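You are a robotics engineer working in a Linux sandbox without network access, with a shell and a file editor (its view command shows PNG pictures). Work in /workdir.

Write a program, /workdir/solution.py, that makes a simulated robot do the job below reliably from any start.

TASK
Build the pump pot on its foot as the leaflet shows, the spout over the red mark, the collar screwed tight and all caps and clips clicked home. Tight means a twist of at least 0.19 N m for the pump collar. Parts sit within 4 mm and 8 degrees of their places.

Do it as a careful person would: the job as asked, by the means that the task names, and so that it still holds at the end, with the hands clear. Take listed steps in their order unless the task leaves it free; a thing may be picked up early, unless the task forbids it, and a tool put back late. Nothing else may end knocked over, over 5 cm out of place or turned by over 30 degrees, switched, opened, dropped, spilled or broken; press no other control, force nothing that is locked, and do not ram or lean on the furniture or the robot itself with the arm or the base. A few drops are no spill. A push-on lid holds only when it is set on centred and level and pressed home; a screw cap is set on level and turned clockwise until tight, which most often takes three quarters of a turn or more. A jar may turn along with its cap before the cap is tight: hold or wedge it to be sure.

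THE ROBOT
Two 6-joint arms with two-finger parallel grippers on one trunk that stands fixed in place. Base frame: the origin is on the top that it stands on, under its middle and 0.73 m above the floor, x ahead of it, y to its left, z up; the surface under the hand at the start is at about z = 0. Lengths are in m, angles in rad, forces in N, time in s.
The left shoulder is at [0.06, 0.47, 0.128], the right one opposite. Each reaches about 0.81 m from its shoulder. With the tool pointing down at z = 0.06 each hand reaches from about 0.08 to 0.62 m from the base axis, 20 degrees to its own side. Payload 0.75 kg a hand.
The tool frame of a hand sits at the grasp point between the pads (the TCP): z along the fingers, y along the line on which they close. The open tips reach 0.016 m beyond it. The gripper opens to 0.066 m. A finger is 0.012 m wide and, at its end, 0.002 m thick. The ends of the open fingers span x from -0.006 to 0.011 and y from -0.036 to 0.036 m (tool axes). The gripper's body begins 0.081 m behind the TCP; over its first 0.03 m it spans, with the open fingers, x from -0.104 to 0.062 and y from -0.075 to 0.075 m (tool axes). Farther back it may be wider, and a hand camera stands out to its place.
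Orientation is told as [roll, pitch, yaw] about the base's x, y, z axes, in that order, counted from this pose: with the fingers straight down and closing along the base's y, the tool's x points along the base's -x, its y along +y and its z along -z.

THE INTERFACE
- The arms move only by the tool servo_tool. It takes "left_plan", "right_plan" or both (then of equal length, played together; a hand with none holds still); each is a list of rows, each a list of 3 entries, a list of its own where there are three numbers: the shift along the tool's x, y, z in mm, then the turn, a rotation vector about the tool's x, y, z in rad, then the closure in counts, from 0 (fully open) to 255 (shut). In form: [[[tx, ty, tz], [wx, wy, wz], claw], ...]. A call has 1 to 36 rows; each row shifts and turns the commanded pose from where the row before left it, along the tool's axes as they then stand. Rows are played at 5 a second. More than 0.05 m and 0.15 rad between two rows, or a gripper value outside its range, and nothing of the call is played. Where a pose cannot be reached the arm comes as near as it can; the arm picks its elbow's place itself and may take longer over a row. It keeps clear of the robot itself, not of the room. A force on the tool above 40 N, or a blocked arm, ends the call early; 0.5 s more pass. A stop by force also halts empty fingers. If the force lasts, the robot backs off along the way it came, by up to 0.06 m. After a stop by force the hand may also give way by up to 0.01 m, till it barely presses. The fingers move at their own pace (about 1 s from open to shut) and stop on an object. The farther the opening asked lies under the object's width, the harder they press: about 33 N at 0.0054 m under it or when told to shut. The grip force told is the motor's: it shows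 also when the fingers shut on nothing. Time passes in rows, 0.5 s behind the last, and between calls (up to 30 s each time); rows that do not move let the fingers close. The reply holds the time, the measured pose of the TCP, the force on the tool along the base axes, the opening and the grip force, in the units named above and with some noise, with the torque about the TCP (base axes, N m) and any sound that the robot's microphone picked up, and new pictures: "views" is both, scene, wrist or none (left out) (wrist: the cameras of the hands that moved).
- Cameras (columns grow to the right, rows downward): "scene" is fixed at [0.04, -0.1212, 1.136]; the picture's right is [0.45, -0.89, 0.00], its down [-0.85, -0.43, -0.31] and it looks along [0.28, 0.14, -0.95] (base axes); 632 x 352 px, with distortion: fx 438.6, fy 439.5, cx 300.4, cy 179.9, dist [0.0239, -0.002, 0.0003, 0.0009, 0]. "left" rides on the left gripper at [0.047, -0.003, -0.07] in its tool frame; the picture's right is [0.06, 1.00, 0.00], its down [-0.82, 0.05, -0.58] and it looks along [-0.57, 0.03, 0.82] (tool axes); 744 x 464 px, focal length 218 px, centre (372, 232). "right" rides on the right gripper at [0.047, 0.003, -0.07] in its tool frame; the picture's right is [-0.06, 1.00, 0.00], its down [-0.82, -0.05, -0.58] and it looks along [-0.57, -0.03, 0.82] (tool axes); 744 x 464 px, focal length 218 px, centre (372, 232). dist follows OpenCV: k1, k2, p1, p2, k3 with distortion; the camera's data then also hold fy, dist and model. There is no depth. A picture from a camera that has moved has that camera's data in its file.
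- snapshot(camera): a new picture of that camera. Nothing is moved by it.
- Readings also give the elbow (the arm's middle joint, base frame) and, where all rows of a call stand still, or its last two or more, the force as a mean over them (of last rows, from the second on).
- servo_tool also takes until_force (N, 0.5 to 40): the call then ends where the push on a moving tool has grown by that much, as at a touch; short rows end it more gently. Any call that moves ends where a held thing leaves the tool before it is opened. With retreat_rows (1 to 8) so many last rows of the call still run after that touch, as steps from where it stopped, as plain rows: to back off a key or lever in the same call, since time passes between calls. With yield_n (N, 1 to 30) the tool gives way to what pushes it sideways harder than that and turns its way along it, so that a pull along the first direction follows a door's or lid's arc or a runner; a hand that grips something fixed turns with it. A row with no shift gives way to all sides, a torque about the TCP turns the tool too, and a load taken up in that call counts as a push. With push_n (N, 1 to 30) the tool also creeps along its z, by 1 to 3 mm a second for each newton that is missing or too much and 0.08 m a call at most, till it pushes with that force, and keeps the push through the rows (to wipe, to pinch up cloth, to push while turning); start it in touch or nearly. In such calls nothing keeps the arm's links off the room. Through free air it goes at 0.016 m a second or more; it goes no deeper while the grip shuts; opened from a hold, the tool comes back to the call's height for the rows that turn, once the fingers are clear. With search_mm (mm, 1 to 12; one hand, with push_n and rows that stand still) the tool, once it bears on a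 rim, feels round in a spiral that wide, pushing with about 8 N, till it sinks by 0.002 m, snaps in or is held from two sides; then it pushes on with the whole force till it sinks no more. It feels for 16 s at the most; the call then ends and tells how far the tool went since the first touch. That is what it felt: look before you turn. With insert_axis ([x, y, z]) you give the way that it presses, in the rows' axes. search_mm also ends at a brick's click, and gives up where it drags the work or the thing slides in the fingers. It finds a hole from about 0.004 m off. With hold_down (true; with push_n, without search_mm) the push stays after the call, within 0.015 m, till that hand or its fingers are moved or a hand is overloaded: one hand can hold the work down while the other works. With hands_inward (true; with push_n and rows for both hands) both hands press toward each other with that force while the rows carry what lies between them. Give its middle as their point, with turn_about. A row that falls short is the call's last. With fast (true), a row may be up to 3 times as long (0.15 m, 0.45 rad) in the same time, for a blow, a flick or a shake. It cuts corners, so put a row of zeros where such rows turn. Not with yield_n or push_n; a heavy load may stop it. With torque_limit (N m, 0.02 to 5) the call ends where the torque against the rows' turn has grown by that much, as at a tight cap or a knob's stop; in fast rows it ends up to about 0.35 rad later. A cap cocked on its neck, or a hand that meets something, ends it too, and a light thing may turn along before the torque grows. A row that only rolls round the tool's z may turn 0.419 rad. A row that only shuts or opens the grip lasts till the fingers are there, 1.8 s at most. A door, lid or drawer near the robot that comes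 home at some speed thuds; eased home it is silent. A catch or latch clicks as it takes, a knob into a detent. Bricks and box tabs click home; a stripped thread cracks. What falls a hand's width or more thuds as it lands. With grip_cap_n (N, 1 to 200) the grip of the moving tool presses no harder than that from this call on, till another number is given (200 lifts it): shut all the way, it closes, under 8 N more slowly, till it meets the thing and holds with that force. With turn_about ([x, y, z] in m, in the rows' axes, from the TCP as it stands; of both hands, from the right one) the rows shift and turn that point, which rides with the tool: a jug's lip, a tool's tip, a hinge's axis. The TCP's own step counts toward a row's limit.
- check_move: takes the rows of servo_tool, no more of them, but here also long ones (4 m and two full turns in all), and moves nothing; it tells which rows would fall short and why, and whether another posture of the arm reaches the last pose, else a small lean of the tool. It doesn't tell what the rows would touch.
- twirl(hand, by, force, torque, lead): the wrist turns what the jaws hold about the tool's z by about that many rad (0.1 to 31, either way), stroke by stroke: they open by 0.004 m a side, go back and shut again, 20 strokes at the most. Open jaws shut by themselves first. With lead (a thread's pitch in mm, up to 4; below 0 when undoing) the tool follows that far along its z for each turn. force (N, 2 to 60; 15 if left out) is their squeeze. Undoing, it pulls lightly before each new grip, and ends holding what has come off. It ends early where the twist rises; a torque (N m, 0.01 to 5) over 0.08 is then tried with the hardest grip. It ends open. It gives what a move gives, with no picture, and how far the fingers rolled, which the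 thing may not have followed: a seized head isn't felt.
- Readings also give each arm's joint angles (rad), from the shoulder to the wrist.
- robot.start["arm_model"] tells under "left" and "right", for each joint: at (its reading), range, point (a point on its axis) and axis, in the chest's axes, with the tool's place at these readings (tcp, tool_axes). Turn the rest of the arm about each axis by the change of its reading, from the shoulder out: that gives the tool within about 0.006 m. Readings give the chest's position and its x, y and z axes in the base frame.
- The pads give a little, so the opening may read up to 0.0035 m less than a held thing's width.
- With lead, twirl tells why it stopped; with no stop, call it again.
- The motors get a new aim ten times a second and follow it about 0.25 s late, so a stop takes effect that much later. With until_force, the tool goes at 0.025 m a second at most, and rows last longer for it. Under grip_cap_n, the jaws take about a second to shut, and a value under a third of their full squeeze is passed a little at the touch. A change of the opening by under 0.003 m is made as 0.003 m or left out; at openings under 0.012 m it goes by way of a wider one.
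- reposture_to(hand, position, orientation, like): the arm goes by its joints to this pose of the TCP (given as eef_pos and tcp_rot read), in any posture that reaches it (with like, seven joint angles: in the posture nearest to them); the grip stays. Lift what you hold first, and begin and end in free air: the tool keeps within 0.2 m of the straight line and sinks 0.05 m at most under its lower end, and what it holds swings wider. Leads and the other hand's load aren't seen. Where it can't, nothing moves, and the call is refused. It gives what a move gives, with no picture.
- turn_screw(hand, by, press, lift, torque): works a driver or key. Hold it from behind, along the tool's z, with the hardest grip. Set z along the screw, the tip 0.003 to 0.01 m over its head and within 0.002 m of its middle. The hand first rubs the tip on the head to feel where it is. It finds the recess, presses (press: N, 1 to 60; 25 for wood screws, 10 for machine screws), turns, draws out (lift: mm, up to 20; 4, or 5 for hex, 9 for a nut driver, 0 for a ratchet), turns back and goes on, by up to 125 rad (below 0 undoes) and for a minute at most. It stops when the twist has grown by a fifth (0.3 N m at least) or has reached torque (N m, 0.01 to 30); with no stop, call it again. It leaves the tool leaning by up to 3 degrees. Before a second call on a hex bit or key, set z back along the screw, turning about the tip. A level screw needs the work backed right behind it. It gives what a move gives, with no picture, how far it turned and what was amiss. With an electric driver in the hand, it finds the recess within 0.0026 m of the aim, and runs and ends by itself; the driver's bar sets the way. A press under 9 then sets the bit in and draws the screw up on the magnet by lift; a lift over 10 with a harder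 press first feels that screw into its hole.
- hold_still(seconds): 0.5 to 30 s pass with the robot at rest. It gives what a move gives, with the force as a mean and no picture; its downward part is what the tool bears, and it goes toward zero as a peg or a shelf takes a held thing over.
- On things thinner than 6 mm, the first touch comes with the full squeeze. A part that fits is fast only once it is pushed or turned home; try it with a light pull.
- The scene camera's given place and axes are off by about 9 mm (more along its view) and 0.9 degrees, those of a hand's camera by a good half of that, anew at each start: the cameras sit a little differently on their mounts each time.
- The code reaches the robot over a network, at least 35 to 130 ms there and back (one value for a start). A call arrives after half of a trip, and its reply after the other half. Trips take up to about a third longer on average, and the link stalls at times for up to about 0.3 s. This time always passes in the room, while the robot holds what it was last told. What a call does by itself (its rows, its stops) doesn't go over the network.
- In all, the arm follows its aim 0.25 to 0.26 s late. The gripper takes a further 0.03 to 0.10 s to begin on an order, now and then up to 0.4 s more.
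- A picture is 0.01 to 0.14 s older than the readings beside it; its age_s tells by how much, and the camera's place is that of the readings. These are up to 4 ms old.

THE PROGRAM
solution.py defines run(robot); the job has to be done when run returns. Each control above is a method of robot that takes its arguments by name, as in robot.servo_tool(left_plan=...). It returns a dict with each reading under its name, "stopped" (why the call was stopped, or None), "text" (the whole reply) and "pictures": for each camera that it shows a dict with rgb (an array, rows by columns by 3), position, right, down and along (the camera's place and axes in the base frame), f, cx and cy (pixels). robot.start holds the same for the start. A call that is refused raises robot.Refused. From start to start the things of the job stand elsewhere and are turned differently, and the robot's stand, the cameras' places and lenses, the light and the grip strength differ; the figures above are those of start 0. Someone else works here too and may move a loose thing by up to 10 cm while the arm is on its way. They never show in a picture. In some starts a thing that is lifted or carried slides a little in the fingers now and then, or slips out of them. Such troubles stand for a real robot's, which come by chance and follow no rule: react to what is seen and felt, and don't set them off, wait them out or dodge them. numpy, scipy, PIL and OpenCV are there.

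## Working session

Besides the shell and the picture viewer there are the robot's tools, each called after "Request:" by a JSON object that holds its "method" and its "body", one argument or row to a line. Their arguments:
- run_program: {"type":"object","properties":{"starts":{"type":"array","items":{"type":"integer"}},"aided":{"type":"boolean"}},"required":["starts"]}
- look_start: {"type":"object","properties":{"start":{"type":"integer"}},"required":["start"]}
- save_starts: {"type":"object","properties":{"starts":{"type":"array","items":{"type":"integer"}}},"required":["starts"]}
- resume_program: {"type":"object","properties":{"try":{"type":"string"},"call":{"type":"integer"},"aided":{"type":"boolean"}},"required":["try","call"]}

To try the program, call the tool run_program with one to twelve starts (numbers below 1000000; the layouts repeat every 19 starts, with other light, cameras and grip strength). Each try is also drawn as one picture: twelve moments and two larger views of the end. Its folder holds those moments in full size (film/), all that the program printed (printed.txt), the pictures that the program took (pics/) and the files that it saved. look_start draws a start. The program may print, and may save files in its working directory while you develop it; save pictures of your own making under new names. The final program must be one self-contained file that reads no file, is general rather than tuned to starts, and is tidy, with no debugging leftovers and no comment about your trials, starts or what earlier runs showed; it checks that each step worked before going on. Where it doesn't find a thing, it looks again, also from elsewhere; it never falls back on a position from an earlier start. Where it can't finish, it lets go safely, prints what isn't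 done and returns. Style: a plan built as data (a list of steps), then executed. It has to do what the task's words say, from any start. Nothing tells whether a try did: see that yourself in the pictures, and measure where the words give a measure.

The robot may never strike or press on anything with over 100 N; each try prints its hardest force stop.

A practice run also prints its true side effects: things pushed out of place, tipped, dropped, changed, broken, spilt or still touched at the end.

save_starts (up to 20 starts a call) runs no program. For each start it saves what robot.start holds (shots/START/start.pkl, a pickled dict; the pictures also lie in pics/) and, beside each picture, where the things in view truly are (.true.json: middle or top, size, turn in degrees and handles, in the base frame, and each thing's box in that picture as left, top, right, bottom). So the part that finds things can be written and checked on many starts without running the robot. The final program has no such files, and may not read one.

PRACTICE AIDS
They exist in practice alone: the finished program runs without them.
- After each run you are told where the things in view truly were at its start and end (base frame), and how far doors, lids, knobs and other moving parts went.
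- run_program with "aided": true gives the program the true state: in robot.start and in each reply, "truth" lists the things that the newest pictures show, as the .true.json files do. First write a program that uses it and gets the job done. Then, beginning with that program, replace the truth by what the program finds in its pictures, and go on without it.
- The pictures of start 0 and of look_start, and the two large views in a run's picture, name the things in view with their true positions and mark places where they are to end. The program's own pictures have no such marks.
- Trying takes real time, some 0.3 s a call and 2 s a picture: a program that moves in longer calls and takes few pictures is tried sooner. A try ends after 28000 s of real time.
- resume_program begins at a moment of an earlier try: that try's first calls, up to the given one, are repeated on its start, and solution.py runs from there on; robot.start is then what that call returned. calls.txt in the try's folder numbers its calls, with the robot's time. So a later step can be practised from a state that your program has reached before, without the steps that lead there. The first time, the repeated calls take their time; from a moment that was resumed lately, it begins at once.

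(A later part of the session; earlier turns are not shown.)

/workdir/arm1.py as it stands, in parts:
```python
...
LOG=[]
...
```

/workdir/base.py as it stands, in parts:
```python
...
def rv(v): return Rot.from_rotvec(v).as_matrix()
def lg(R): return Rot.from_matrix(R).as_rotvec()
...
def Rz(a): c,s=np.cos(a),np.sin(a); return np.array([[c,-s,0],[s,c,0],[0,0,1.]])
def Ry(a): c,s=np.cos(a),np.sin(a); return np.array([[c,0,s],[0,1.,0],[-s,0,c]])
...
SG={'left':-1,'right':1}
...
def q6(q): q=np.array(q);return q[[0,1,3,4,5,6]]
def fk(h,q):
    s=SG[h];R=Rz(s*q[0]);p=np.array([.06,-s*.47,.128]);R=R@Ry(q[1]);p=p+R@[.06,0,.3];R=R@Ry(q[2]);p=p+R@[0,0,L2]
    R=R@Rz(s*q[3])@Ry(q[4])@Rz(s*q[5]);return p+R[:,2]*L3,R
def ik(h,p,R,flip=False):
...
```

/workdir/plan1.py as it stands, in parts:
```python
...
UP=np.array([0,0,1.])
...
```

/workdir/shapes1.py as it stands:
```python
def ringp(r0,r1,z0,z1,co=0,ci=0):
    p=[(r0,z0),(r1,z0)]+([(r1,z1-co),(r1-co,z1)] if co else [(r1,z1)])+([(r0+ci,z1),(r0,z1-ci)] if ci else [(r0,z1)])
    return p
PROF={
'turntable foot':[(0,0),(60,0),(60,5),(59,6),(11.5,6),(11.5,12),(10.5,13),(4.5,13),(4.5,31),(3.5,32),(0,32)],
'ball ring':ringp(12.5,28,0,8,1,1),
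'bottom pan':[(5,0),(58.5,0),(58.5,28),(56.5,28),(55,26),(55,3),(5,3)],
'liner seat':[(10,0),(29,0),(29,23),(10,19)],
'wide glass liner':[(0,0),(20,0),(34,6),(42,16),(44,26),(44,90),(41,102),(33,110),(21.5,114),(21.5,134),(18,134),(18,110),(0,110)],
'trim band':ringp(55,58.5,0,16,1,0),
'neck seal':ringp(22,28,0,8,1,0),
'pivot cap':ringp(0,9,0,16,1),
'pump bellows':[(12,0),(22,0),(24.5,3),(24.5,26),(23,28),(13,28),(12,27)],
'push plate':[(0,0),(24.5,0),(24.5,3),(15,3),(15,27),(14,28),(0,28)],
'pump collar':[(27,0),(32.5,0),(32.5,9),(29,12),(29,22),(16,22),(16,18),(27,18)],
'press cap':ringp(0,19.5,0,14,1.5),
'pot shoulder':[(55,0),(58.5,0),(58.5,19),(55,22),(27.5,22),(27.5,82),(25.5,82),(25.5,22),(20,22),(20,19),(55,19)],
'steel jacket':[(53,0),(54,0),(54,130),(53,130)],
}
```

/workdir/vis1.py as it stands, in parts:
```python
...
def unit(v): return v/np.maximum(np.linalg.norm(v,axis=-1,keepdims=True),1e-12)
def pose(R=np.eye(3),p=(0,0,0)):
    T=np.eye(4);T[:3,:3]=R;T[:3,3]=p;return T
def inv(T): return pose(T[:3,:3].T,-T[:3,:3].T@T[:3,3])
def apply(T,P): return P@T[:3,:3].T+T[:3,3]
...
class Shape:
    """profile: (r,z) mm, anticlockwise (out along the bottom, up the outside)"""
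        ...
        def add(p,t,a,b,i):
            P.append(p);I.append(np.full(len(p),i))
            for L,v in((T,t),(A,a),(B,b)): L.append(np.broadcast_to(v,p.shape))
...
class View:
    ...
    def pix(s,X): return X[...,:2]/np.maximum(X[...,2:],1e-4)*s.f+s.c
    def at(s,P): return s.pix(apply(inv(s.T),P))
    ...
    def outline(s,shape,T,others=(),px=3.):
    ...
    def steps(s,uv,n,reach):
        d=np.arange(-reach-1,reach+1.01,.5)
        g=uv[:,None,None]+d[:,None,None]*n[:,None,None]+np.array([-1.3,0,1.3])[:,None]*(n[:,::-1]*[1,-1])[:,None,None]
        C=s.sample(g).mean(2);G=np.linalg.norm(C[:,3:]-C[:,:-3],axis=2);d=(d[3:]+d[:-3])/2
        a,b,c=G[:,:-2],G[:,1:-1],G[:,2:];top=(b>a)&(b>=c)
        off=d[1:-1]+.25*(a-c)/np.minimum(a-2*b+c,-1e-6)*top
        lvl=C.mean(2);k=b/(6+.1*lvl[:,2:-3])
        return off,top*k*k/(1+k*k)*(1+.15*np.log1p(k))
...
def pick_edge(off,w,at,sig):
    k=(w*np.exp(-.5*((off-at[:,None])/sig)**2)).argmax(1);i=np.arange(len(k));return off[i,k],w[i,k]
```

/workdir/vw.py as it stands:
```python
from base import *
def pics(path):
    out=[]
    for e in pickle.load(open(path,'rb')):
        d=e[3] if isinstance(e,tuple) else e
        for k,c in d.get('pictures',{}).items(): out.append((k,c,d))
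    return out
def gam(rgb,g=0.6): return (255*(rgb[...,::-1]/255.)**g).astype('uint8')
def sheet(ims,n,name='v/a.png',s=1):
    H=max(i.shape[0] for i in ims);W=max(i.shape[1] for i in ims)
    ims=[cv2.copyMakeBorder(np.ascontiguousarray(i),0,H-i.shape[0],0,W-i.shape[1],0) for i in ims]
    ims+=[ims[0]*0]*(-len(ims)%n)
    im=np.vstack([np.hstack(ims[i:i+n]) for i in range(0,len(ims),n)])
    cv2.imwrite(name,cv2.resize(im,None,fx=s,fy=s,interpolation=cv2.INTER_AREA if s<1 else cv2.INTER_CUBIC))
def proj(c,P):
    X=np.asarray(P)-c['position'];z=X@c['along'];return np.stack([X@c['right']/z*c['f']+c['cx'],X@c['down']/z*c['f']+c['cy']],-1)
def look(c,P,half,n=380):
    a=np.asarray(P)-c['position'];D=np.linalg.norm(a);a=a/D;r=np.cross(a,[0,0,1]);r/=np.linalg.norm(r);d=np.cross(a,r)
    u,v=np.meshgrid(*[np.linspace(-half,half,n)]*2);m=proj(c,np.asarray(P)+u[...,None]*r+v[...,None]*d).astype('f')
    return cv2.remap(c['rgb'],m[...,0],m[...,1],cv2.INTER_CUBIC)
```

```bash
cd /workdir; cat > dev.py <<'EOF'
from vw import *
import scipy.optimize as so
np.set_printoptions(precision=3,suppress=True,linewidth=200)
for f in ('plan1.py','vis1.py','shapes1.py'): exec(open(f).read())
def truthT(t):
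    c=np.array(t['centre']);R=Rz(np.radians(t['yaw']))
    if t['name']=='turntable foot': c=c+R@[0,.006,0]
    return pose(R,[c[0],c[1],t['foot_top_z'][0]])
def gradmap(v):
    I=cv2.GaussianBlur(v.rgb.astype('f'),(0,0),1.0);gx,gy=cv2.Sobel(I,-1,1,0)/4,cv2.Sobel(I,-1,0,1)/4
    a,b=(gx*gx-gy*gy).sum(2),2*(gx*gy).sum(2);m=np.hypot(a,b);s=(6+.1*I.mean(2))**2
    return np.dstack([a,b])/(m+s)[...,None]*v.free[...,None]
def shiftsearch(G,uv,n,R):
    K=np.zeros((2,)+G.shape[:2],'f');i=np.round(uv).astype(int);lo=i.min(0);hi=i.max(0)+1
    K=np.zeros((hi[1]-lo[1],hi[0]-lo[0],2),'f');np.add.at(K,(i[:,1]-lo[1],i[:,0]-lo[0]),np.c_[n[:,0]**2-n[:,1]**2,2*n[:,0]*n[:,1]])
    Gp=cv2.copyMakeBorder(G,R,R,R,R,0)[lo[1]:hi[1]+2*R,lo[0]:hi[0]+2*R]
    S=cv2.matchTemplate(Gp,K,cv2.TM_CCORR)/len(uv);y,x=np.unravel_index(S.argmax(),S.shape);return np.array([x-R,y-R]),S.max()
def draw(v,items,s=2,crop=None):
    im=cv2.resize(gam(v.rgb,.65),None,fx=s,fy=s,interpolation=cv2.INTER_CUBIC)
    for sh,T in items:
        for u in v.outline(sh,T,px=4)[1]: cv2.circle(im,tuple(((u+.5)*s*16-8).astype(int)),12,(0,255,0),-1,cv2.LINE_AA,4)
    return im
EOF
cat > ba1.py <<'EOF'
from dev import *
P=[p for p in pics('runs/007_start1/LOG.pkl') if p[0]!='scene'];T={t['name']:truthT(t) for t in P[0][2]['truth'] if t['name'] in PROF and t['tilt']==0}
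T['press cap']=pose(p=[.53,-.404,0])
S={n:Shape(PROF[n]) for n in T}
M={h:cv2.dilate(cv2.morphologyEx((np.percentile([c['rgb'].max(2) for k,c,d in P if k==h],80,axis=0)<75).astype('uint8'),cv2.MORPH_OPEN,np.ones((3,3))),np.ones((7,7))) for h in SG}
cv2.imwrite('v/b.png',np.hstack(list(M.values()))*255)
V=[];out=[]
def dT(x): return pose(rv(x[:3]),x[3:])
for i,(h,c,d) in enumerate(P):
    v=View(c);v.free[M[h]>0]=0;G=cv2.GaussianBlur(gradmap(v),(0,0),1.2);v.h=h;v.d=d
    for R in (40,15):
        C=[];U=[];Wt=[]
        for n in T:
            if n=='press cap' : continue
            p,uv,nn,sil,I=v.outline(S[n],T[n],[(S[m],T[m]) for m in T if m!=n and S[m].size>.08])
            if len(p)<25: continue
            sh,sc=shiftsearch(G,uv,nn,R)
            if sc>.25:
                X=apply(T[n],p.mean(0));C.append(X);U.append(v.at(X)+sh);Wt.append(sc)
        if not C: break
        C=np.array(C);U=np.array(U);best=None
        for k in range(len(C)):
          x0=np.zeros(6)
          def f(x,s): 
            e=v.pix(apply(inv(v.read@dT(x)),C))-U;r=np.linalg.norm(e,axis=1,keepdims=True)
            return np.r_[(e/3/np.sqrt(1+(r/s)**2)).ravel(),x[:3]/.05,x[3:]/.01]
          s=np.full((len(C),1),8.);s[k]=100
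          x0=so.least_squares(f,x0,args=(s,),x_scale=.01).x;r=so.least_squares(f,x0,args=(8,),x_scale=.01)
          if best is None or r.cost<best.cost: best=r
        v.T=v.read@dT(best.x)
    V.append(v)
def fitcam(v,sigs=(5,3,2,1.2,1)):
    for sig in sigs:
        X=[];U=[];N=[];W=[]
        for n in T:
            p,uv,nn,sil,I=v.outline(S[n],T[n],[(S[m],T[m]) for m in T if m!=n and S[m].size>.08])
            if len(p)<8: continue
            o,w=pick_edge(*v.steps(uv,nn,int(sig*2.5)+1),np.zeros(len(p)),sig)
            X.append(apply(T[n],p));U.append(uv+nn*o[:,None]);N.append(nn);W.append(w*np.where(sil,1,.6))
        X,U,N,W=map(np.concatenate,(X,U,N,W))
        def f(x):
            Tc=v.T@dT(x);e=((v.pix(apply(inv(Tc),X))-U)*N).sum(1);D=inv(v.read)@Tc
            return np.r_[np.sqrt(W)*e/np.sqrt(1+(e/sig)**2),lg(D[:3,:3])/.02,D[:3,3]/.005]
        r=so.least_squares(f,np.zeros(6),x_scale=.01);v.T=v.T@dT(r.x)
    e=((v.at(X)-U)*N).sum(1);v.q=(W*(abs(e)<1)).mean();v.n=len(X)
for i,v in enumerate(V):
    fitcam(v);D=v.T@inv(v.read)
    print(i+1,v.h[0],v.n,round(v.q,2),np.degrees(lg(D[:3,:3])).round(1),((v.T-v.read)[:3,3]*1000).round(1),q6(v.d[v.h+'_joint angles']).round(2))
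pickle.dump([(v.T,v.q,v.free) for v in V],open('v/V1.pkl','wb'))
sheet([draw(V[i],[(S[n],T[n]) for n in T],1) for i in (1,8,22,50,55,60)],2)
EOF
time python3 ba1.py
```

```text
1 l 903 0.76 [-1.1  1.4  2.6] [ 1.1 -4.4 -3.8] [ 1.02  0.46  1.42 -0.02  1.09  0.12]
2 l 744 0.76 [-1.2  2.2  2.9] [ 3.5 -2.5 -1.4] [ 1.15  0.21  1.99 -0.86  0.47  1.25]
3 l 823 0.72 [-0.6  1.4  2. ] [ 4.7  3.1 -4.3] [ 1.19  0.74  1.04 -0.45  1.74  2.28]
4 l 604 0.68 [-0.6  0.7  2.1] [ 3.   1.9 -5.2] [ 1.41  0.63  1.55 -1.02  1.42  2.16]
5 l 1091 0.73 [-0.4  1.8  2.8] [ 2.8 -4.1 -3.6] [ 1.34  0.39  1.62 -0.09  1.05  0.82]
6 l 709 0.82 [0.1 0.8 3.1] [-3.5  0.6  1.7] [ 1.04  0.48  1.66  0.76  1.25 -2.09]
7 l 1307 0.83 [0.6 2.1 2.9] [4.7 0.6 0. ] [ 1.62  0.13  2.52 -2.31  0.72  2.73]
8 l 1325 0.75 [-0.4  0.9  3.2] [-7.5 -5.   0.1] [ 1.06 -0.45  2.56  0.1   0.93 -0.8 ]
9 l 950 0.36 [-0.9  1.   2.2] [-7.3 -2.5  5. ] [ 1.62 -0.24  2.53 -0.56  1.27  2.44]
10 l 779 0.65 [-1.   0.3  3.2] [-4.3  4.1  2.4] [ 0.89 -0.07  2.31  0.18  1.44 -2.88]
11 l 1320 0.6 [-0.3  0.9  3.1] [2.2 3.8 1.2] [ 2.02  0.04  2.53 -0.72  1.47  2.74]
12 l 1404 0.71 [-0.2  0.4  3.5] [-1.9 -0.5  4.2] [ 0.18  0.02  2.46  0.64  1.45 -2.7 ]
13 l 951 0.81 [-0.9  1.2  3. ] [ 2.6  4.3 -2.4] [ 1.18  0.    2.13 -0.06  1.08  2.65]
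14 l 1269 0.82 [-0.4  1.7  3.4] [-0.2 -4.6  1.7] [ 1.   -0.26  2.54  0.82  0.38 -1.19]
15 l 1022 0.77 [-0.1  1.4  3.1] [ 3.7  0.2 -2.3] [ 1.75  0.04  2.35 -0.87  0.97  2.18]
16 l 746 0.73 [-0.9  1.1  2.4] [ 1.5 -7.   2.7] [ 0.67  0.01  1.72 -0.01  1.18  0.02]
17 l 926 0.76 [-1.8  1.1  2.8] [-0.4 -4.6  3.7] [ 0.64 -0.41  2.34  0.1   0.52 -0.15]
18 l 735 0.8 [-1.4  0.3  1.4] [0.4 2.9 1.5] [ 0.94  0.58  1.05 -0.44  2.07  2.42]
19 l 281 0.81 [-0.4  1.6  3.8] [-3.5 -2.3  1.2] [ 1.3  -0.23  2.53 -1.4   0.94  2.13]
20 l 748 0.87 [-1.4  0.3  2.9] [-1.4 -1.1  7.6] [-0.04  0.08  1.98  0.98  1.47 -2.11]
21 l 591 0.67 [-4.4 -1.8 -0.9] [1.8 8.4 1.7] [-0.32 -0.41  2.58  0.    0.92  0.38]
22 l 902 0.52 [ 0.9 -0.7  1.3] [ 4.2  2.6 10.5] [-0.49  0.03  2.31  0.19  1.46 -2.96]
23 l 662 0.62 [-0.5 -1.8  0.5] [-6.5 -2.4  1.5] [ 0.17 -0.18  2.44 -0.34  1.31  2.59]
24 l 1620 0.76 [-0.6  0.2  3.2] [ 1.6 -3.6  1.7] [-0.88  0.28  2.3   0.48  1.6  -2.87]
25 l 550 0.72 [-1.3 -0.3  1. ] [-6.6  5.   2.5] [ 0.92  0.03  2.48 -0.59  1.52  2.76]
26 l 909 0.65 [-1.9  0.2  2.9] [-5.3  2.5 -1.9] [ 0.46 -0.29  2.37  0.02  1.08 -2.69]
27 l 345 0.62 [-2.3  0.   2.9] [ 2.2 -2.3  1.1] [ 0.6  -0.39  2.67 -0.46  0.51  0.91]
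28 l 492 0.75 [-1.2  1.4  3. ] [3.3 2.5 0.8] [ 1.22 -0.24  2.66 -0.9   0.99  2.25]
29 l 549 0.75 [-2.5  0.7  2.8] [ 1.7  9.  -2.6] [ 0.3   0.09  1.72 -0.1   1.48  2.57]
30 l 530 0.76 [-2.   0.2  2.4] [2.9 7.5 1.1] [ 0.48  0.33  1.46 -0.35  1.79  2.46]
31 l 109 0.65 [-2.5 -0.   1. ] [ 7.1 -0.3  2.2] [ 0.32 -0.39  2.32 -0.13  0.62  0.23]
32 l 680 0.78 [-2.1 -0.2  3.4] [0.3 3.6 6.1] [-0.53 -0.3   2.46  1.14  1.16 -2.04]
33 l 104 0.52 [-1.8 -0.8  0.3] [ 8.  -2.7  0. ] [ 0.79  0.31  1.44 -0.26  0.89  0.5 ]
34 l 161 0.65 [-1.2  1.9 -0.1] [ 0.  -3.6 -2.2] [ 1.22  0.78  0.99 -1.08  1.66  1.84]
35 r 1088 0.69 [ 0.8 -1.9  2.6] [-14.5   6.2   2.1] [ 1.29  0.23  1.88 -0.12  1.    1.27]
36 r 1473 0.69 [-0.4 -2.5  2. ] [-3.3 -4.3 -4.5] [ 1.06  0.04  2.35  1.33  0.48 -1.87]
37 r 1413 0.73 [-1.3 -2.5  2.4] [-7.5 -5.9 -8.2] [ 0.88  0.05  2.52  1.83  0.77 -2.52]
38 r 1034 0.8 [-0.3 -2.6  1.1] [2.3 3.6 5.5] [ 0.8   0.75  0.84 -0.06  1.51 -2.05]
39 r 201 0.63 [-0.6 -2.5 -1.4] [-1.   9.6 -3.5] [ 0.98  0.66  1.18 -0.69  1.22  1.54]
40 r 460 0.85 [-1.8 -2.1  1.6] [-5.3 -0.3 -5. ] [ 0.54  0.3   1.62  0.49  0.84 -0.94]
41 r 10 0.07 [-0.1 -0.1  0. ] [ 0.3 -0.1  0.7] [ 1.08  0.35  1.84 -1.37  0.78  1.94]
42 r 1015 0.71 [-1.  -2.2  2.3] [ 1.6 13.7  3.6] [ 0.56  0.25  1.79 -0.01  1.14  2.86]
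43 r 1119 0.85 [-2.1 -2.3  1.8] [-1.1 -4.8 -4.9] [ 0.26  0.32  1.82  0.73  1.14 -1.96]
44 r 1414 0.8 [-2.7 -1.2  2.1] [ -7.4  -4.3 -10.7] [ 0.08  0.33  2.1   1.32  1.13 -2.36]
45 r 1022 0.74 [-0.2 -2.4  1.8] [ 2.1 13.   3.6] [ 0.94  0.61  1.23  0.04  1.4  -2.74]
46 r 290 0.7 [ 0.7 -1.6  0.7] [-8.2 17.6  3.3] [ 1.15  0.61  1.35 -0.68  1.23  1.79]
47 r 590 0.43 [-0.5 -1.4  3. ] [-12.1   6.7  -7.5] [ 1.36  0.61  1.54 -1.1   1.3   2.09]
48 r 1005 0.78 [-0.5 -2.3  2.3] [5.9 2.1 2.3] [ 0.71  0.13  1.97  0.21  1.09 -1.98]
49 r 1137 0.68 [-0.4 -2.3  3. ] [-11.6   2.3  -0.4] [ 0.78 -0.15  2.42 -0.3   0.28  0.41]
50 r 739 0.43 [-0.1 -1.4  5.2] [-7.5  8.8 -9.1] [ 1.25  0.43  1.86 -0.86  1.53  2.44]
51 r 495 0.65 [-0.2 -1.5 -0. ] [3.9 8.5 2.5] [ 0.54 -0.47  2.37 -0.11  1.35  2.44]
52 r 1323 0.76 [-2.3 -1.6  1.8] [ 6.1 -4.6 -2.9] [ 0.07 -0.1   2.17  0.38  1.65 -2.63]
53 r 429 0.64 [ 1.1 -1.6  0.2] [ 5.8 10.3 -0.4] [ 0.83 -0.06  2.11 -0.27  1.65  2.74]
54 r 623 0.75 [-1.5 -2.2  2.2] [ 4.7  1.8 -9.1] [ 0.2   0.42  1.74  0.25  2.06 -2.93]
55 r 391 0.25 [-0.6 -0.6  0.8] [-2.3  0.1 -4.7] [ 1.14  0.3   1.92 -0.44  1.94  2.76]
56 r 424 0.87 [ 0.8 -2.7  1.8] [ 4.   1.7 -1.6] [ 1.19  0.19  1.94  0.65  1.09 -1.84]
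57 r 1234 0.83 [ 2.1 -1.5  2.9] [-14.7   0.    0.1] [ 1.91 -0.17  2.22 -0.62  0.87  1.33]
58 r 45 0.84 [-0.9 -0.7  0. ] [ 0.9 -5.2 -7. ] [ 1.03  0.47  1.84  0.98  1.44 -2.36]
59 r 1028 0.81 [ 1.  -0.9  3.7] [-17.5  -1.7  -1.1] [ 1.8  -0.05  2.44 -1.19  0.42  1.67]
60 r 908 0.63 [-0.2 -2.   2.5] [-13.1   5.2   1.9] [ 1.1   0.26  1.81 -0.19  0.92  0.83]
61 r 1235 0.61 [ 0.3 -1.2  3.4] [-18.2   6.5  -1.2] [ 1.33  0.11  2.17 -1.05  0.66  1.74]
62 r 1168 0.76 [-1.  -2.5  1.7] [  2.5   2.5 -10.8] [ 0.67  0.71  1.44  0.87  1.79 -2.39]
63 r 42 0.04 [-0.   0.2 -0.6] [-1.6 -0.8 -0.1] [ 0.92  0.6   1.25 -0.74  1.01  1.38]Traceback (most recent call last):
  File "/workdir/ba1.py", line 47, in <module>
    fitcam(v);D=v.T@inv(v.read)
    ~~~~~~^^^
  File "/workdir/ba1.py", line 40, in fitcam
    X,U,N,W=map(np.concatenate,(X,U,N,W))
    ^^^^^^^
ValueError: need at least one array to concatenate

real	0m23.063s
user	0m22.698s
sys	0m0.516s
```

View /workdir/v/a.png

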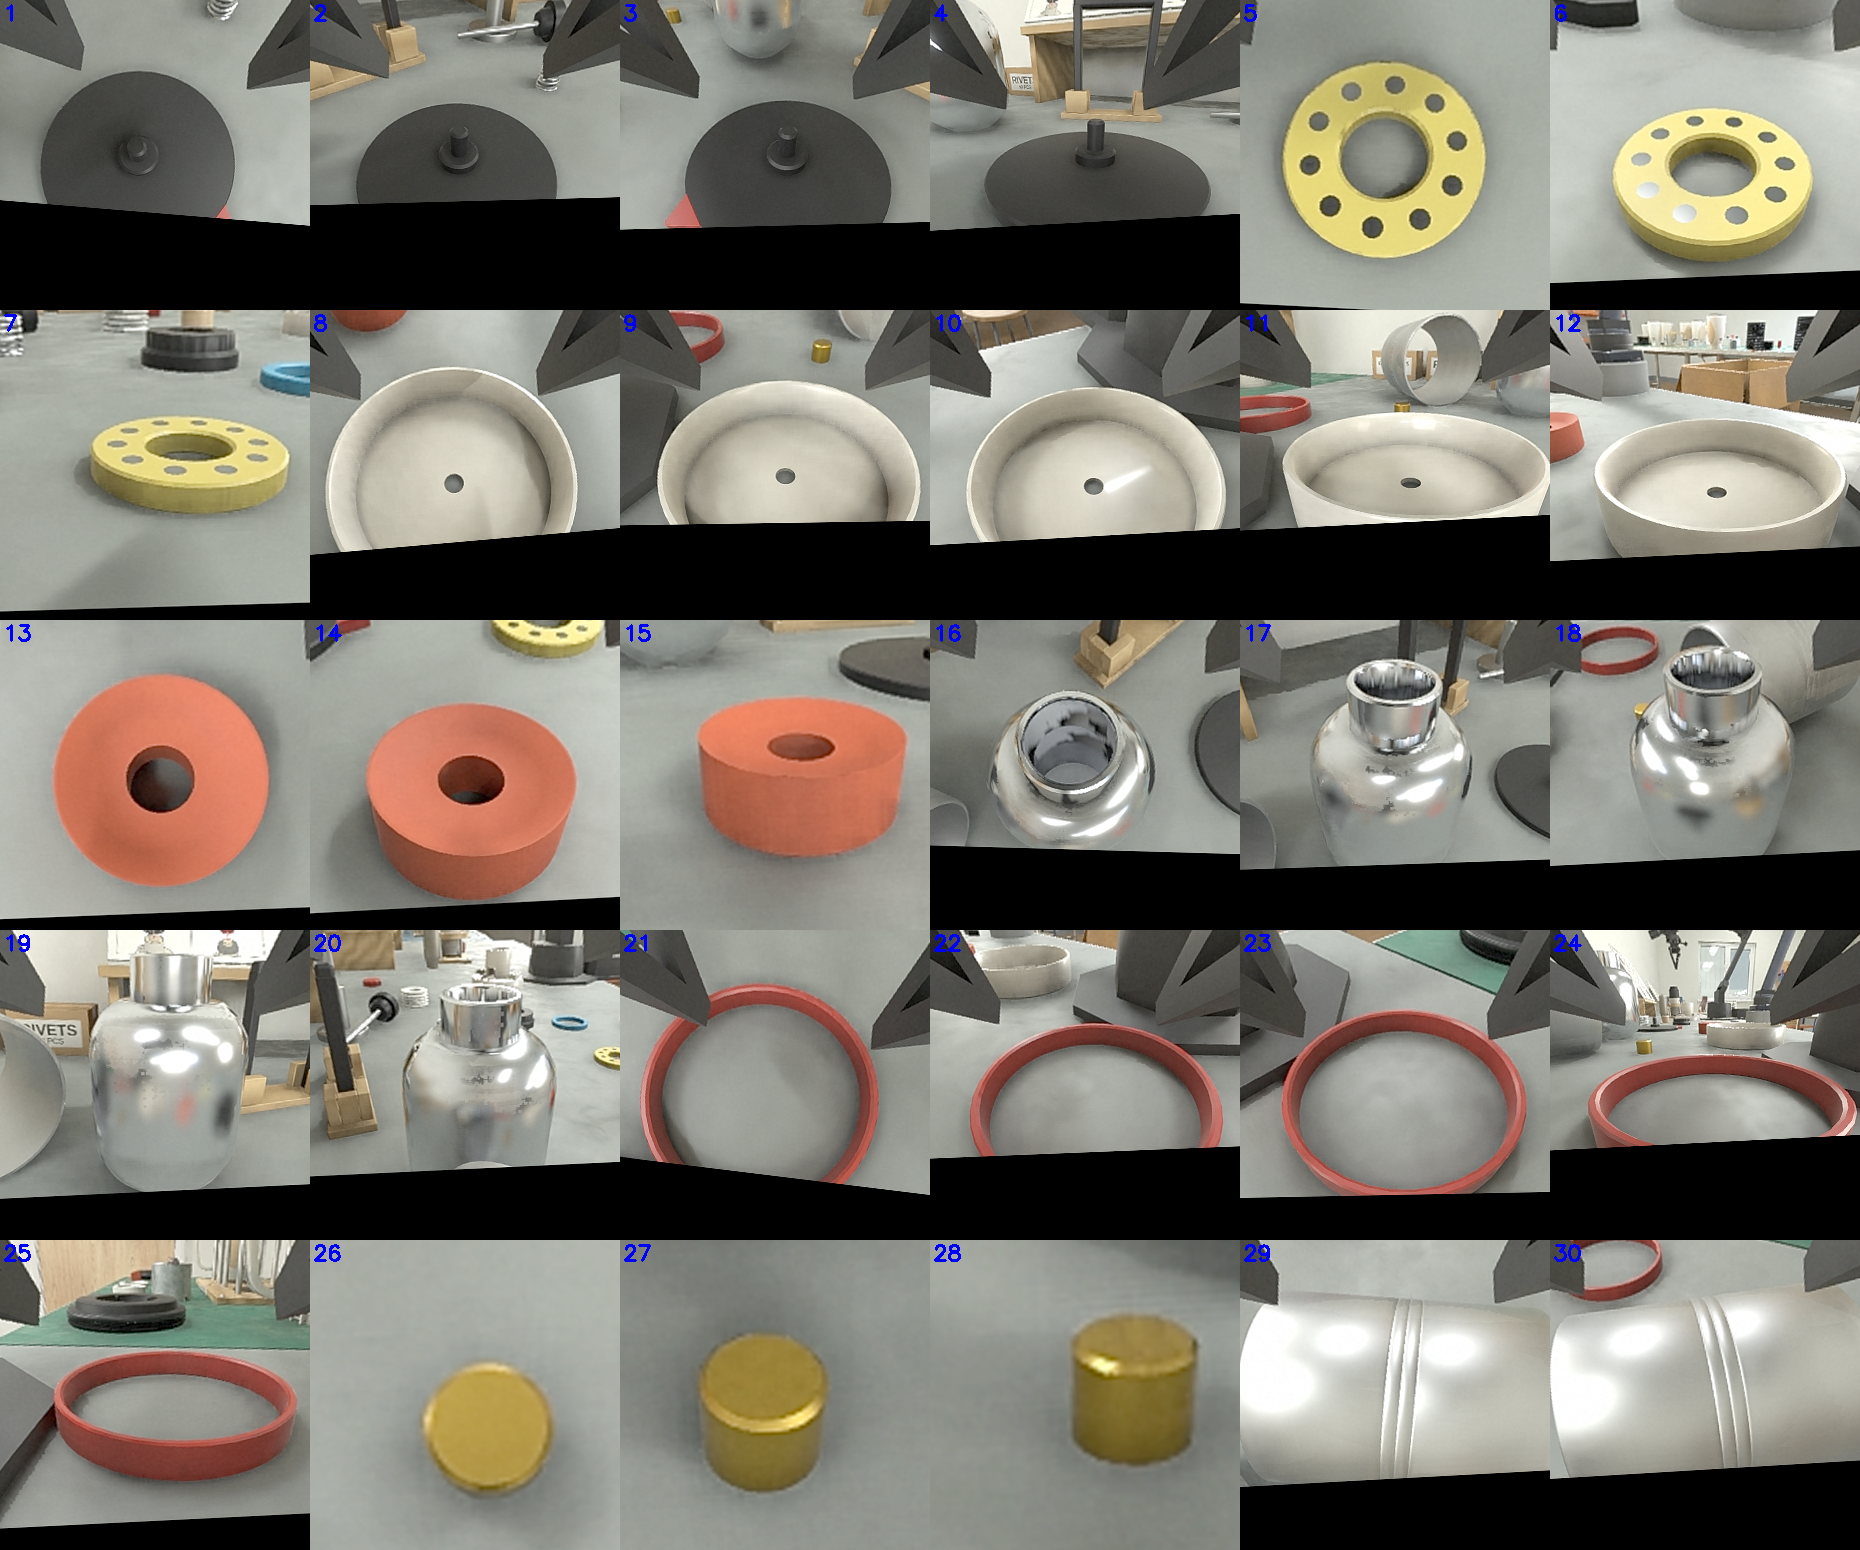

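```bash
cd /workdir; sed -i "s/        X,U,N,W=map(np.concatenate,(X,U,N,W))/        if not X: v.q=v.n=0;return\n        X,U,N,W=map(np.concatenate,(X,U,N,W))/; s/^    print(i+1,v.h/    0 and print(i+1,v.h/; s/^pickle.dump.*/pickle.dump((V,T),open('v\/V1.pkl','wb'))/; /^sheet/d" ba1.py; python3 ba1.py
cat > ba2.py <<'EOF'
from dev import *
import sys,os
V,T=pickle.load(open('v/V2.pkl' if os.path.exists('v/V2.pkl') else 'v/V1.pkl','rb'))
for v in V:
    v.qj=q6(v.d[v.h+'_joint angles']);v.tool=pose(*fk(v.h,v.qj)[::-1])
    if not hasattr(v,'prior'): v.prior=None;v.info=np.eye(6)*0
def dT(x): return pose(rv(x[:3]),x[3:])
def dlog(D): return np.r_[lg(D[:3,:3]),D[:3,3]]
def axes(h,q):
    s=SG[h];R=Rz(s*q[0]);o=np.array([.06,-s*.47,.128]);A=[(o,s*UP),(o,R[:,1])];R=R@Ry(q[1]);e=o+R@[.06,0,.3];A.append((e,R[:,1]));R=R@Ry(q[2]);w=e+R[:,2]*.3
    A.append((w,s*R[:,2]));R=R@Rz(s*q[3]);A.append((w,R[:,1]));R=R@Ry(q[4]);A.append((w,s*R[:,2]));return A,(o,e,w,R[:,2])
def grav(h,q):
    A,(o,e,w,z)=axes(h,q);M=[(1,.8,(o+e)/2+0),(2,.9,(e+w)/2),(4,.65,w+z*.09)]
    return np.array([sum(np.cross(c-p,[0,0,-9.81*m])@a for k,m,c in M if j<=k) for j,(p,a) in enumerate(A)])
def predict(v,x):
    g=grav(v.h,v.qj);q=v.qj+x[:6]+x[12:18]*g+x[18:24]*v.dir
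    return pose(*fk(v.h,q)[::-1])@inv(v.tool)@v.read@dT(x[6:12])
LOGS=[e for e in pickle.load(open('runs/007_start1/LOG.pkl','rb')) if isinstance(e,tuple)];k=0;last={};dr={h:np.zeros(6) for h in SG}
for h,cp,cR,d in LOGS:
    q=q6(d[h+'_joint angles'])
    if h in last: dr[h]=np.where(abs(q-last[h])>.01,np.sign(q-last[h]),dr[h])
    last[h]=q
    if 'what' in d: V[k].dir=dr[h].copy();V[k].cq=ik(h,cp,cR);k+=1
del LOGS
def kinfit(show=False):
    for h in SG:
        G=[v for v in V if v.h==h and v.q>.55 and v.n>400];w=np.r_[[1/.002]*3,[1/.0007]*3]
        f=lambda x:np.r_[np.concatenate([dlog(inv(predict(v,x))@v.T)*w for v in G]),x/.05]
        r=so.least_squares(f,np.zeros(24),loss='soft_l1',x_scale=.01);x=r.x
        E=np.array([dlog(inv(predict(v,x))@v.T) for v in G])
        if show: print(h,'off',np.degrees(x[:6]),'he',np.degrees(x[6:9]),x[9:12]*1e3,'\n comp',np.degrees(x[12:18]),'lash',np.degrees(x[18:]),'\n res deg',np.degrees(np.median(abs(E[:,:3]),0))*1.5,'mm',np.median(abs(E[:,3:]),0)*1500)
        for v in V:
            if v.h==h: v.prior=predict(v,x)
def step(sig,dims):
    idx={};n=6*len(V);P={m:np.array(PROF[m],float) for m in T};S={m:Shape(PROF[m]) for m in T}
    for m in T:
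        idx[m]=n;n+=2
        for a in(0,1):
            for val in np.unique(P[m][:,a]): idx[m,a,val]=n;n+=1
    H=np.eye(n)/(.0004 if dims else 1e-6)**2;b=np.zeros(n)
    for m in T:
        H[idx[m],idx[m]]=H[idx[m]+1,idx[m]+1]=1/(.0003 if m!='press cap' else .01)**2
        b[idx[m]:idx[m]+2]=(T0[m]-T[m])[:2,3]*H[idx[m],idx[m]]
        for a in(0,1):
            if (m,a,0) in idx: H[idx[m,a,0],idx[m,a,0]]=1e16
    for i,v in enumerate(V):
        w=np.r_[[1/.004]*3,[1/.0015]*3]**2*10;c=np.arange(6*i,6*i+6);H[c,c]=w;b[c]=w*dlog(inv(v.T)@v.prior);v.n=0;v.q=0
        for m in T:
            p,uv,nn,sil,I=v.outline(S[m],T[m],[(S[o],T[o]) for o in T if o!=m and S[o].size>.08])
            if len(p)<8: continue
            o,w=pick_edge(*v.steps(uv,nn,int(sig*2.5)+1),np.zeros(len(p)),sig);v.n+=len(p);v.q+=(w*(abs(o)<1)).sum();w=w/(1+(o/sig*1.5)**2)**2*4
            M=inv(v.T)@T[m];X=apply(M,p);g=np.c_[nn,-(nn*X[:,:2]).sum(1)/X[:,2]]*v.f/X[:,2:]
            J=np.zeros((len(p),n));J[:,c]=np.c_[-np.cross(X,g),-g];J[:,idx[m]:idx[m]+2]=(g@v.T[:3,:3].T)[:,:2]
            if np.linalg.norm(X.mean(0))<.22:
              gl=g@M[:3,:3];gd=[(gl[:,:2]*unit(p[:,:2])).sum(1),gl[:,2]];r=np.arange(len(p));L=len(P[m])
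              for j,ww in((I%100,np.where(I>=100,.5,1)),((I%100+1)%L,np.where(I>=100,.5,0))):
                for a in(0,1): np.add.at(J,(r,[idx[m,a,x] for x in P[m][j,a]]),gd[a]*ww)
            else: w=w*.3
            u=np.flatnonzero(abs(J).sum(0));J=J[:,u];H[np.ix_(u,u)]+=J.T@(J*w[:,None]);b[u]+=J.T@(w*o)
        v.q/=max(v.n,1)
    x=np.linalg.solve(H,b)
    for i,v in enumerate(V): v.T=v.T@dT(x[6*i:6*i+6])
    for m in T:
        T[m][:2,3]+=x[idx[m]:idx[m]+2]
        if dims: PROF[m]=[tuple(float(round(val+1000*x[idx[m,a,val]],4)) for a,val in enumerate(pt)) for pt in P[m]]
T0={m:t.copy() for m,t in T.items()}
if __name__=='__main__':
    kinfit(True)
    for v in V:
        if v.q<.6 or v.n<400: v.T=v.prior
    if len(sys.argv)<2:
      v=V[64];S=Shape(PROF['press cap']);p,uv,nn,*_=v.outline(S,T['press cap']);sh,sc=shiftsearch(gradmap(v),uv,nn,50)
      u=v.at(T['press cap'][:3,3]+UP*.01)+sh;d=v.T[:3,:3]@np.r_[(u-v.c)/v.f,1];T['press cap'][:2,3]=(v.T[:3,3]+d*(.01-v.T[2,3])/d[2])[:2]
    for sig,dims in((3,0),(2,0),(2,1),(1.5,1),(1.5,1),(1,1),(1,1),(1,1),(.8,1),(.8,1)):
        step(sig,dims);kinfit(sig==.8)
    for m in T: print(repr(m)+':',[(round(a,1),round(b,1)) for a,b in PROF[m]],',#',((T[m]-T0[m])[:2,3]*1e3).round(1))
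    print([round(v.q,2) for v in V].__repr__().replace('np.float64',''))
    pickle.dump((V,T),open('v/V2.pkl','wb'));open('shapes2.py','w').write('PROF='+repr(PROF))
EOF
rm -f v/V2.pkl; time python3 ba2.py
```

```text
left off [-0.655 -0.226  0.737  1.888 -0.355  0.614] he [ 0.308  0.674 -0.338] [-1.636  3.469  3.052] 
 comp [ 0.     0.083 -0.206 -0.784  0.236 -0.   ] lash [ 0.055 -0.033  0.007 -0.001  0.003  0.02 ] 
 res deg [0.425 0.281 0.243] mm [1.382 1.995 1.177]
right off [ 1.523 -0.614 -0.066 -2.271 -1.05   0.232] he [-0.018 -0.259 -0.314] [ 2.664 -6.038 -5.733] 
 comp [-0.     0.083 -0.039  0.836  0.817 -0.   ] lash [ 0.119 -0.019  0.078  0.079  0.028  0.083] 
 res deg [0.25  0.128 0.261] mm [2.078 0.89  1.543]
left off [-0.707 -0.065  0.66   1.926 -0.413  1.315] he [0.109 0.365 0.166] [-1.502  2.419  3.328] 
 comp [ 0.     0.041 -0.176 -0.667  0.025 -0.   ] lash [ 0.036 -0.03   0.003  0.011 -0.038  0.045] 
 res deg [0.092 0.069 0.132] mm [0.458 0.541 0.661]
right off [ 1.518 -0.557 -0.099 -2.376 -1.267  0.16 ] he [-0.177 -0.192 -0.337] [ 1.292 -6.137 -6.838] 
 comp [-0.     0.077 -0.011  1.013  0.443 -0.   ] lash [ 0.048  0.015  0.094  0.007  0.016 -0.039] 
 res deg [0.125 0.099 0.072] mm [1.117 0.877 1.29 ]
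left off [-0.706 -0.058  0.648  1.929 -0.418  1.3  ] he [0.107 0.374 0.151] [-1.517  2.409  3.336] 
 comp [ 0.     0.039 -0.169 -0.651  0.013 -0.   ] lash [ 0.035 -0.028 -0.     0.011 -0.036  0.043] 
 res deg [0.093 0.074 0.133] mm [0.472 0.564 0.689]
right off [ 1.525 -0.551 -0.123 -2.385 -1.268  0.167] he [-0.177 -0.192 -0.339] [ 1.254 -6.128 -6.834] 
 comp [ 0.     0.077 -0.005  1.016  0.423  0.   ] lash [ 0.048  0.022  0.095  0.008  0.016 -0.037] 
 res deg [0.13  0.092 0.076] mm [1.142 0.916 1.3  ]
'turntable foot': [(0.0, 0.0), (60.1, 0.0), (60.1, 5.9), (59.7, 6.5), (11.9, 6.5), (11.9, 12.1), (10.4, 13.8), (4.9, 13.8), (4.9, 31.9), (3.7, 32.1), (0.0, 32.1)] ,# [0.7 0.1]
'ball ring': [(12.6, 0.0), (28.0, 0.0), (28.0, 6.5), (27.3, 7.5), (13.6, 7.5), (12.6, 6.5)] ,# [ 0.4 -1. ]
'bottom pan': [(5.4, 0.0), (57.5, 0.0), (57.5, 27.4), (56.0, 27.4), (54.6, 25.9), (54.6, 3.3), (5.4, 3.3)] ,# [ 0.4 -0.1]
'liner seat': [(9.7, 0.0), (29.0, 0.0), (29.0, 22.2), (9.7, 17.3)] ,# [ 0.2 -0.5]
'wide glass liner': [(0.0, -0.0), (21.3, -0.0), (33.8, 6.8), (41.1, 15.7), (43.7, 28.9), (43.7, 85.9), (40.1, 99.7), (33.2, 107.4), (21.1, 112.4), (21.1, 132.3), (17.5, 132.3), (17.5, 107.4), (0.0, 107.4)] ,# [0.5 0.4]
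'trim band': [(55.1, -0.0), (57.9, -0.0), (57.9, 14.7), (57.5, 15.5), (55.1, 15.5)] ,# [-0.5 -0.6]
'neck seal': [(22.4, 0.0), (27.6, 0.0), (27.6, 7.0), (27.2, 7.9), (22.4, 7.9)] ,# [ 1.  -0.9]
'pump bellows': [(11.8, -0.0), (21.8, -0.0), (24.4, 1.5), (24.4, 25.4), (23.5, 27.6), (13.3, 27.6), (11.8, 26.0)] ,# [ 1.4 -0.1]
'push plate': [(0.0, 0.0), (24.7, 0.0), (24.7, 3.7), (15.0, 3.7), (15.0, 26.2), (13.5, 27.7), (0.0, 27.7)] ,# [ 1.2 -0.7]
'pivot cap': [(0.0, -0.0), (8.9, -0.0), (8.9, 13.9), (8.0, 15.1), (0.0, 15.1)] ,# [-0.5  0.6]
'pot shoulder': [(55.0, -0.0), (58.2, -0.0), (58.2, 18.5), (55.0, 22.6), (28.1, 22.6), (28.1, 82.0), (26.6, 82.0), (26.6, 22.6), (20.9, 22.6), (20.9, 18.5), (55.0, 18.5)] ,# [ 2.  -0.7]
'pump collar': [(29.3, -0.0), (31.9, -0.0), (31.9, 8.8), (27.9, 11.2), (27.9, 21.3), (15.6, 21.3), (15.6, 18.5), (29.3, 18.5)] ,# [ 0.8 -1.1]
'press cap': [(0.0, 0.0), (20.6, 0.0), (20.6, 11.1), (18.2, 13.6), (0.0, 13.6)] ,# [-9.9 -5.1]
[np.float32(1.06), np.float32(1.07), np.float32(1.0), np.float32(0.9), np.float32(1.04), np.float32(1.11), np.float32(1.09), np.float32(1.01), np.float32(0.76), np.float32(0.87), np.float32(0.82), np.float32(1.02), np.float32(1.05), np.float32(1.08), np.float32(1.03), np.float32(1.06), np.float32(1.05), np.float32(1.04), np.float32(0.9), np.float32(1.11), np.float32(0.7), np.float32(0.8), np.float32(0.64), np.float32(0.99), np.float32(1.06), np.float32(0.94), np.float32(0.81), np.float32(0.98), np.float32(1.02), np.float32(0.96), np.float32(0.74), np.float32(0.96), np.float32(0.59), np.float32(0.75), np.float32(0.99), np.float32(1.03), np.float32(1.07), np.float32(1.12), np.float32(0.36), np.float32(1.08), 0.0, np.float32(0.97), np.float32(1.15), np.float32(1.11), np.float32(1.09), np.float32(1.06), np.float32(0.48), np.float32(1.02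), np.float32(1.05), np.float32(0.62), np.float32(0.94), np.float32(1.08), np.float32(1.01), np.float32(0.97), np.float32(0.36), np.float32(1.12), np.float32(1.05), np.float32(0.13), np.float32(1.06), np.float32(1.02), np.float32(1.02), np.float32(1.01), 0.0, 0.0, np.float32(0.95), np.float32(0.9), np.float32(1.16)]
real	1m23.046s
user	1m22.953s
sys	0m0.179s
```

```bash
cd /workdir; cat >> dev.py <<'EOF'
def zoom(v,P,half,items=(),n=470,g=.65,others=()):
    P=np.asarray(P,float);a=P-v.T[:3,3];D=np.linalg.norm(a);a=a/D;r=unit(np.cross(a,UP));d=np.cross(a,r)
    uu,vv=np.meshgrid(*[np.linspace(-half,half,n)]*2);m=v.at(P+uu[...,None]*r+vv[...,None]*d).astype('f')
    im=np.ascontiguousarray(gam(cv2.remap(v.rgb,m[...,0],m[...,1],cv2.INTER_CUBIC),g))
    for sh,T in items:
        X=apply(T,v.outline(sh,T,others,px=3)[0])-v.T[:3,3];u=(np.c_[X@r,X@d]/(X@a)[:,None]*D/half+1)/2*(n-1)
        for w in u: cv2.circle(im,tuple((w*16).astype(int)),14,(0,255,0),-1,cv2.LINE_AA,4)
    return im
EOF
python3 -c "
from dev import *
exec(open('shapes2.py').read());V,T=pickle.load(open('v/V2.pkl','rb'))
L=[(4,'turntable foot',.03),(12,'bottom pan',.07),(8,'bottom pan',.07),(19,'wide glass liner',.08),(17,'wide glass liner',.06),(24,'trim band',.07),(15,'liner seat',.035),(28,'pivot cap',.015),(54,'pot shoulder',.07),(51,'pot shoulder',.07),(62,'pump collar',.04),(37,'neck seal',.035)]
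sheet([zoom(V[i-1],T[n][:3,3]+UP*max(p[1] for p in PROF[n])/2000,h,[(Shape(PROF[n]),T[n])]) for i,n,h in L],4)
"
```

```text
(no output)
```

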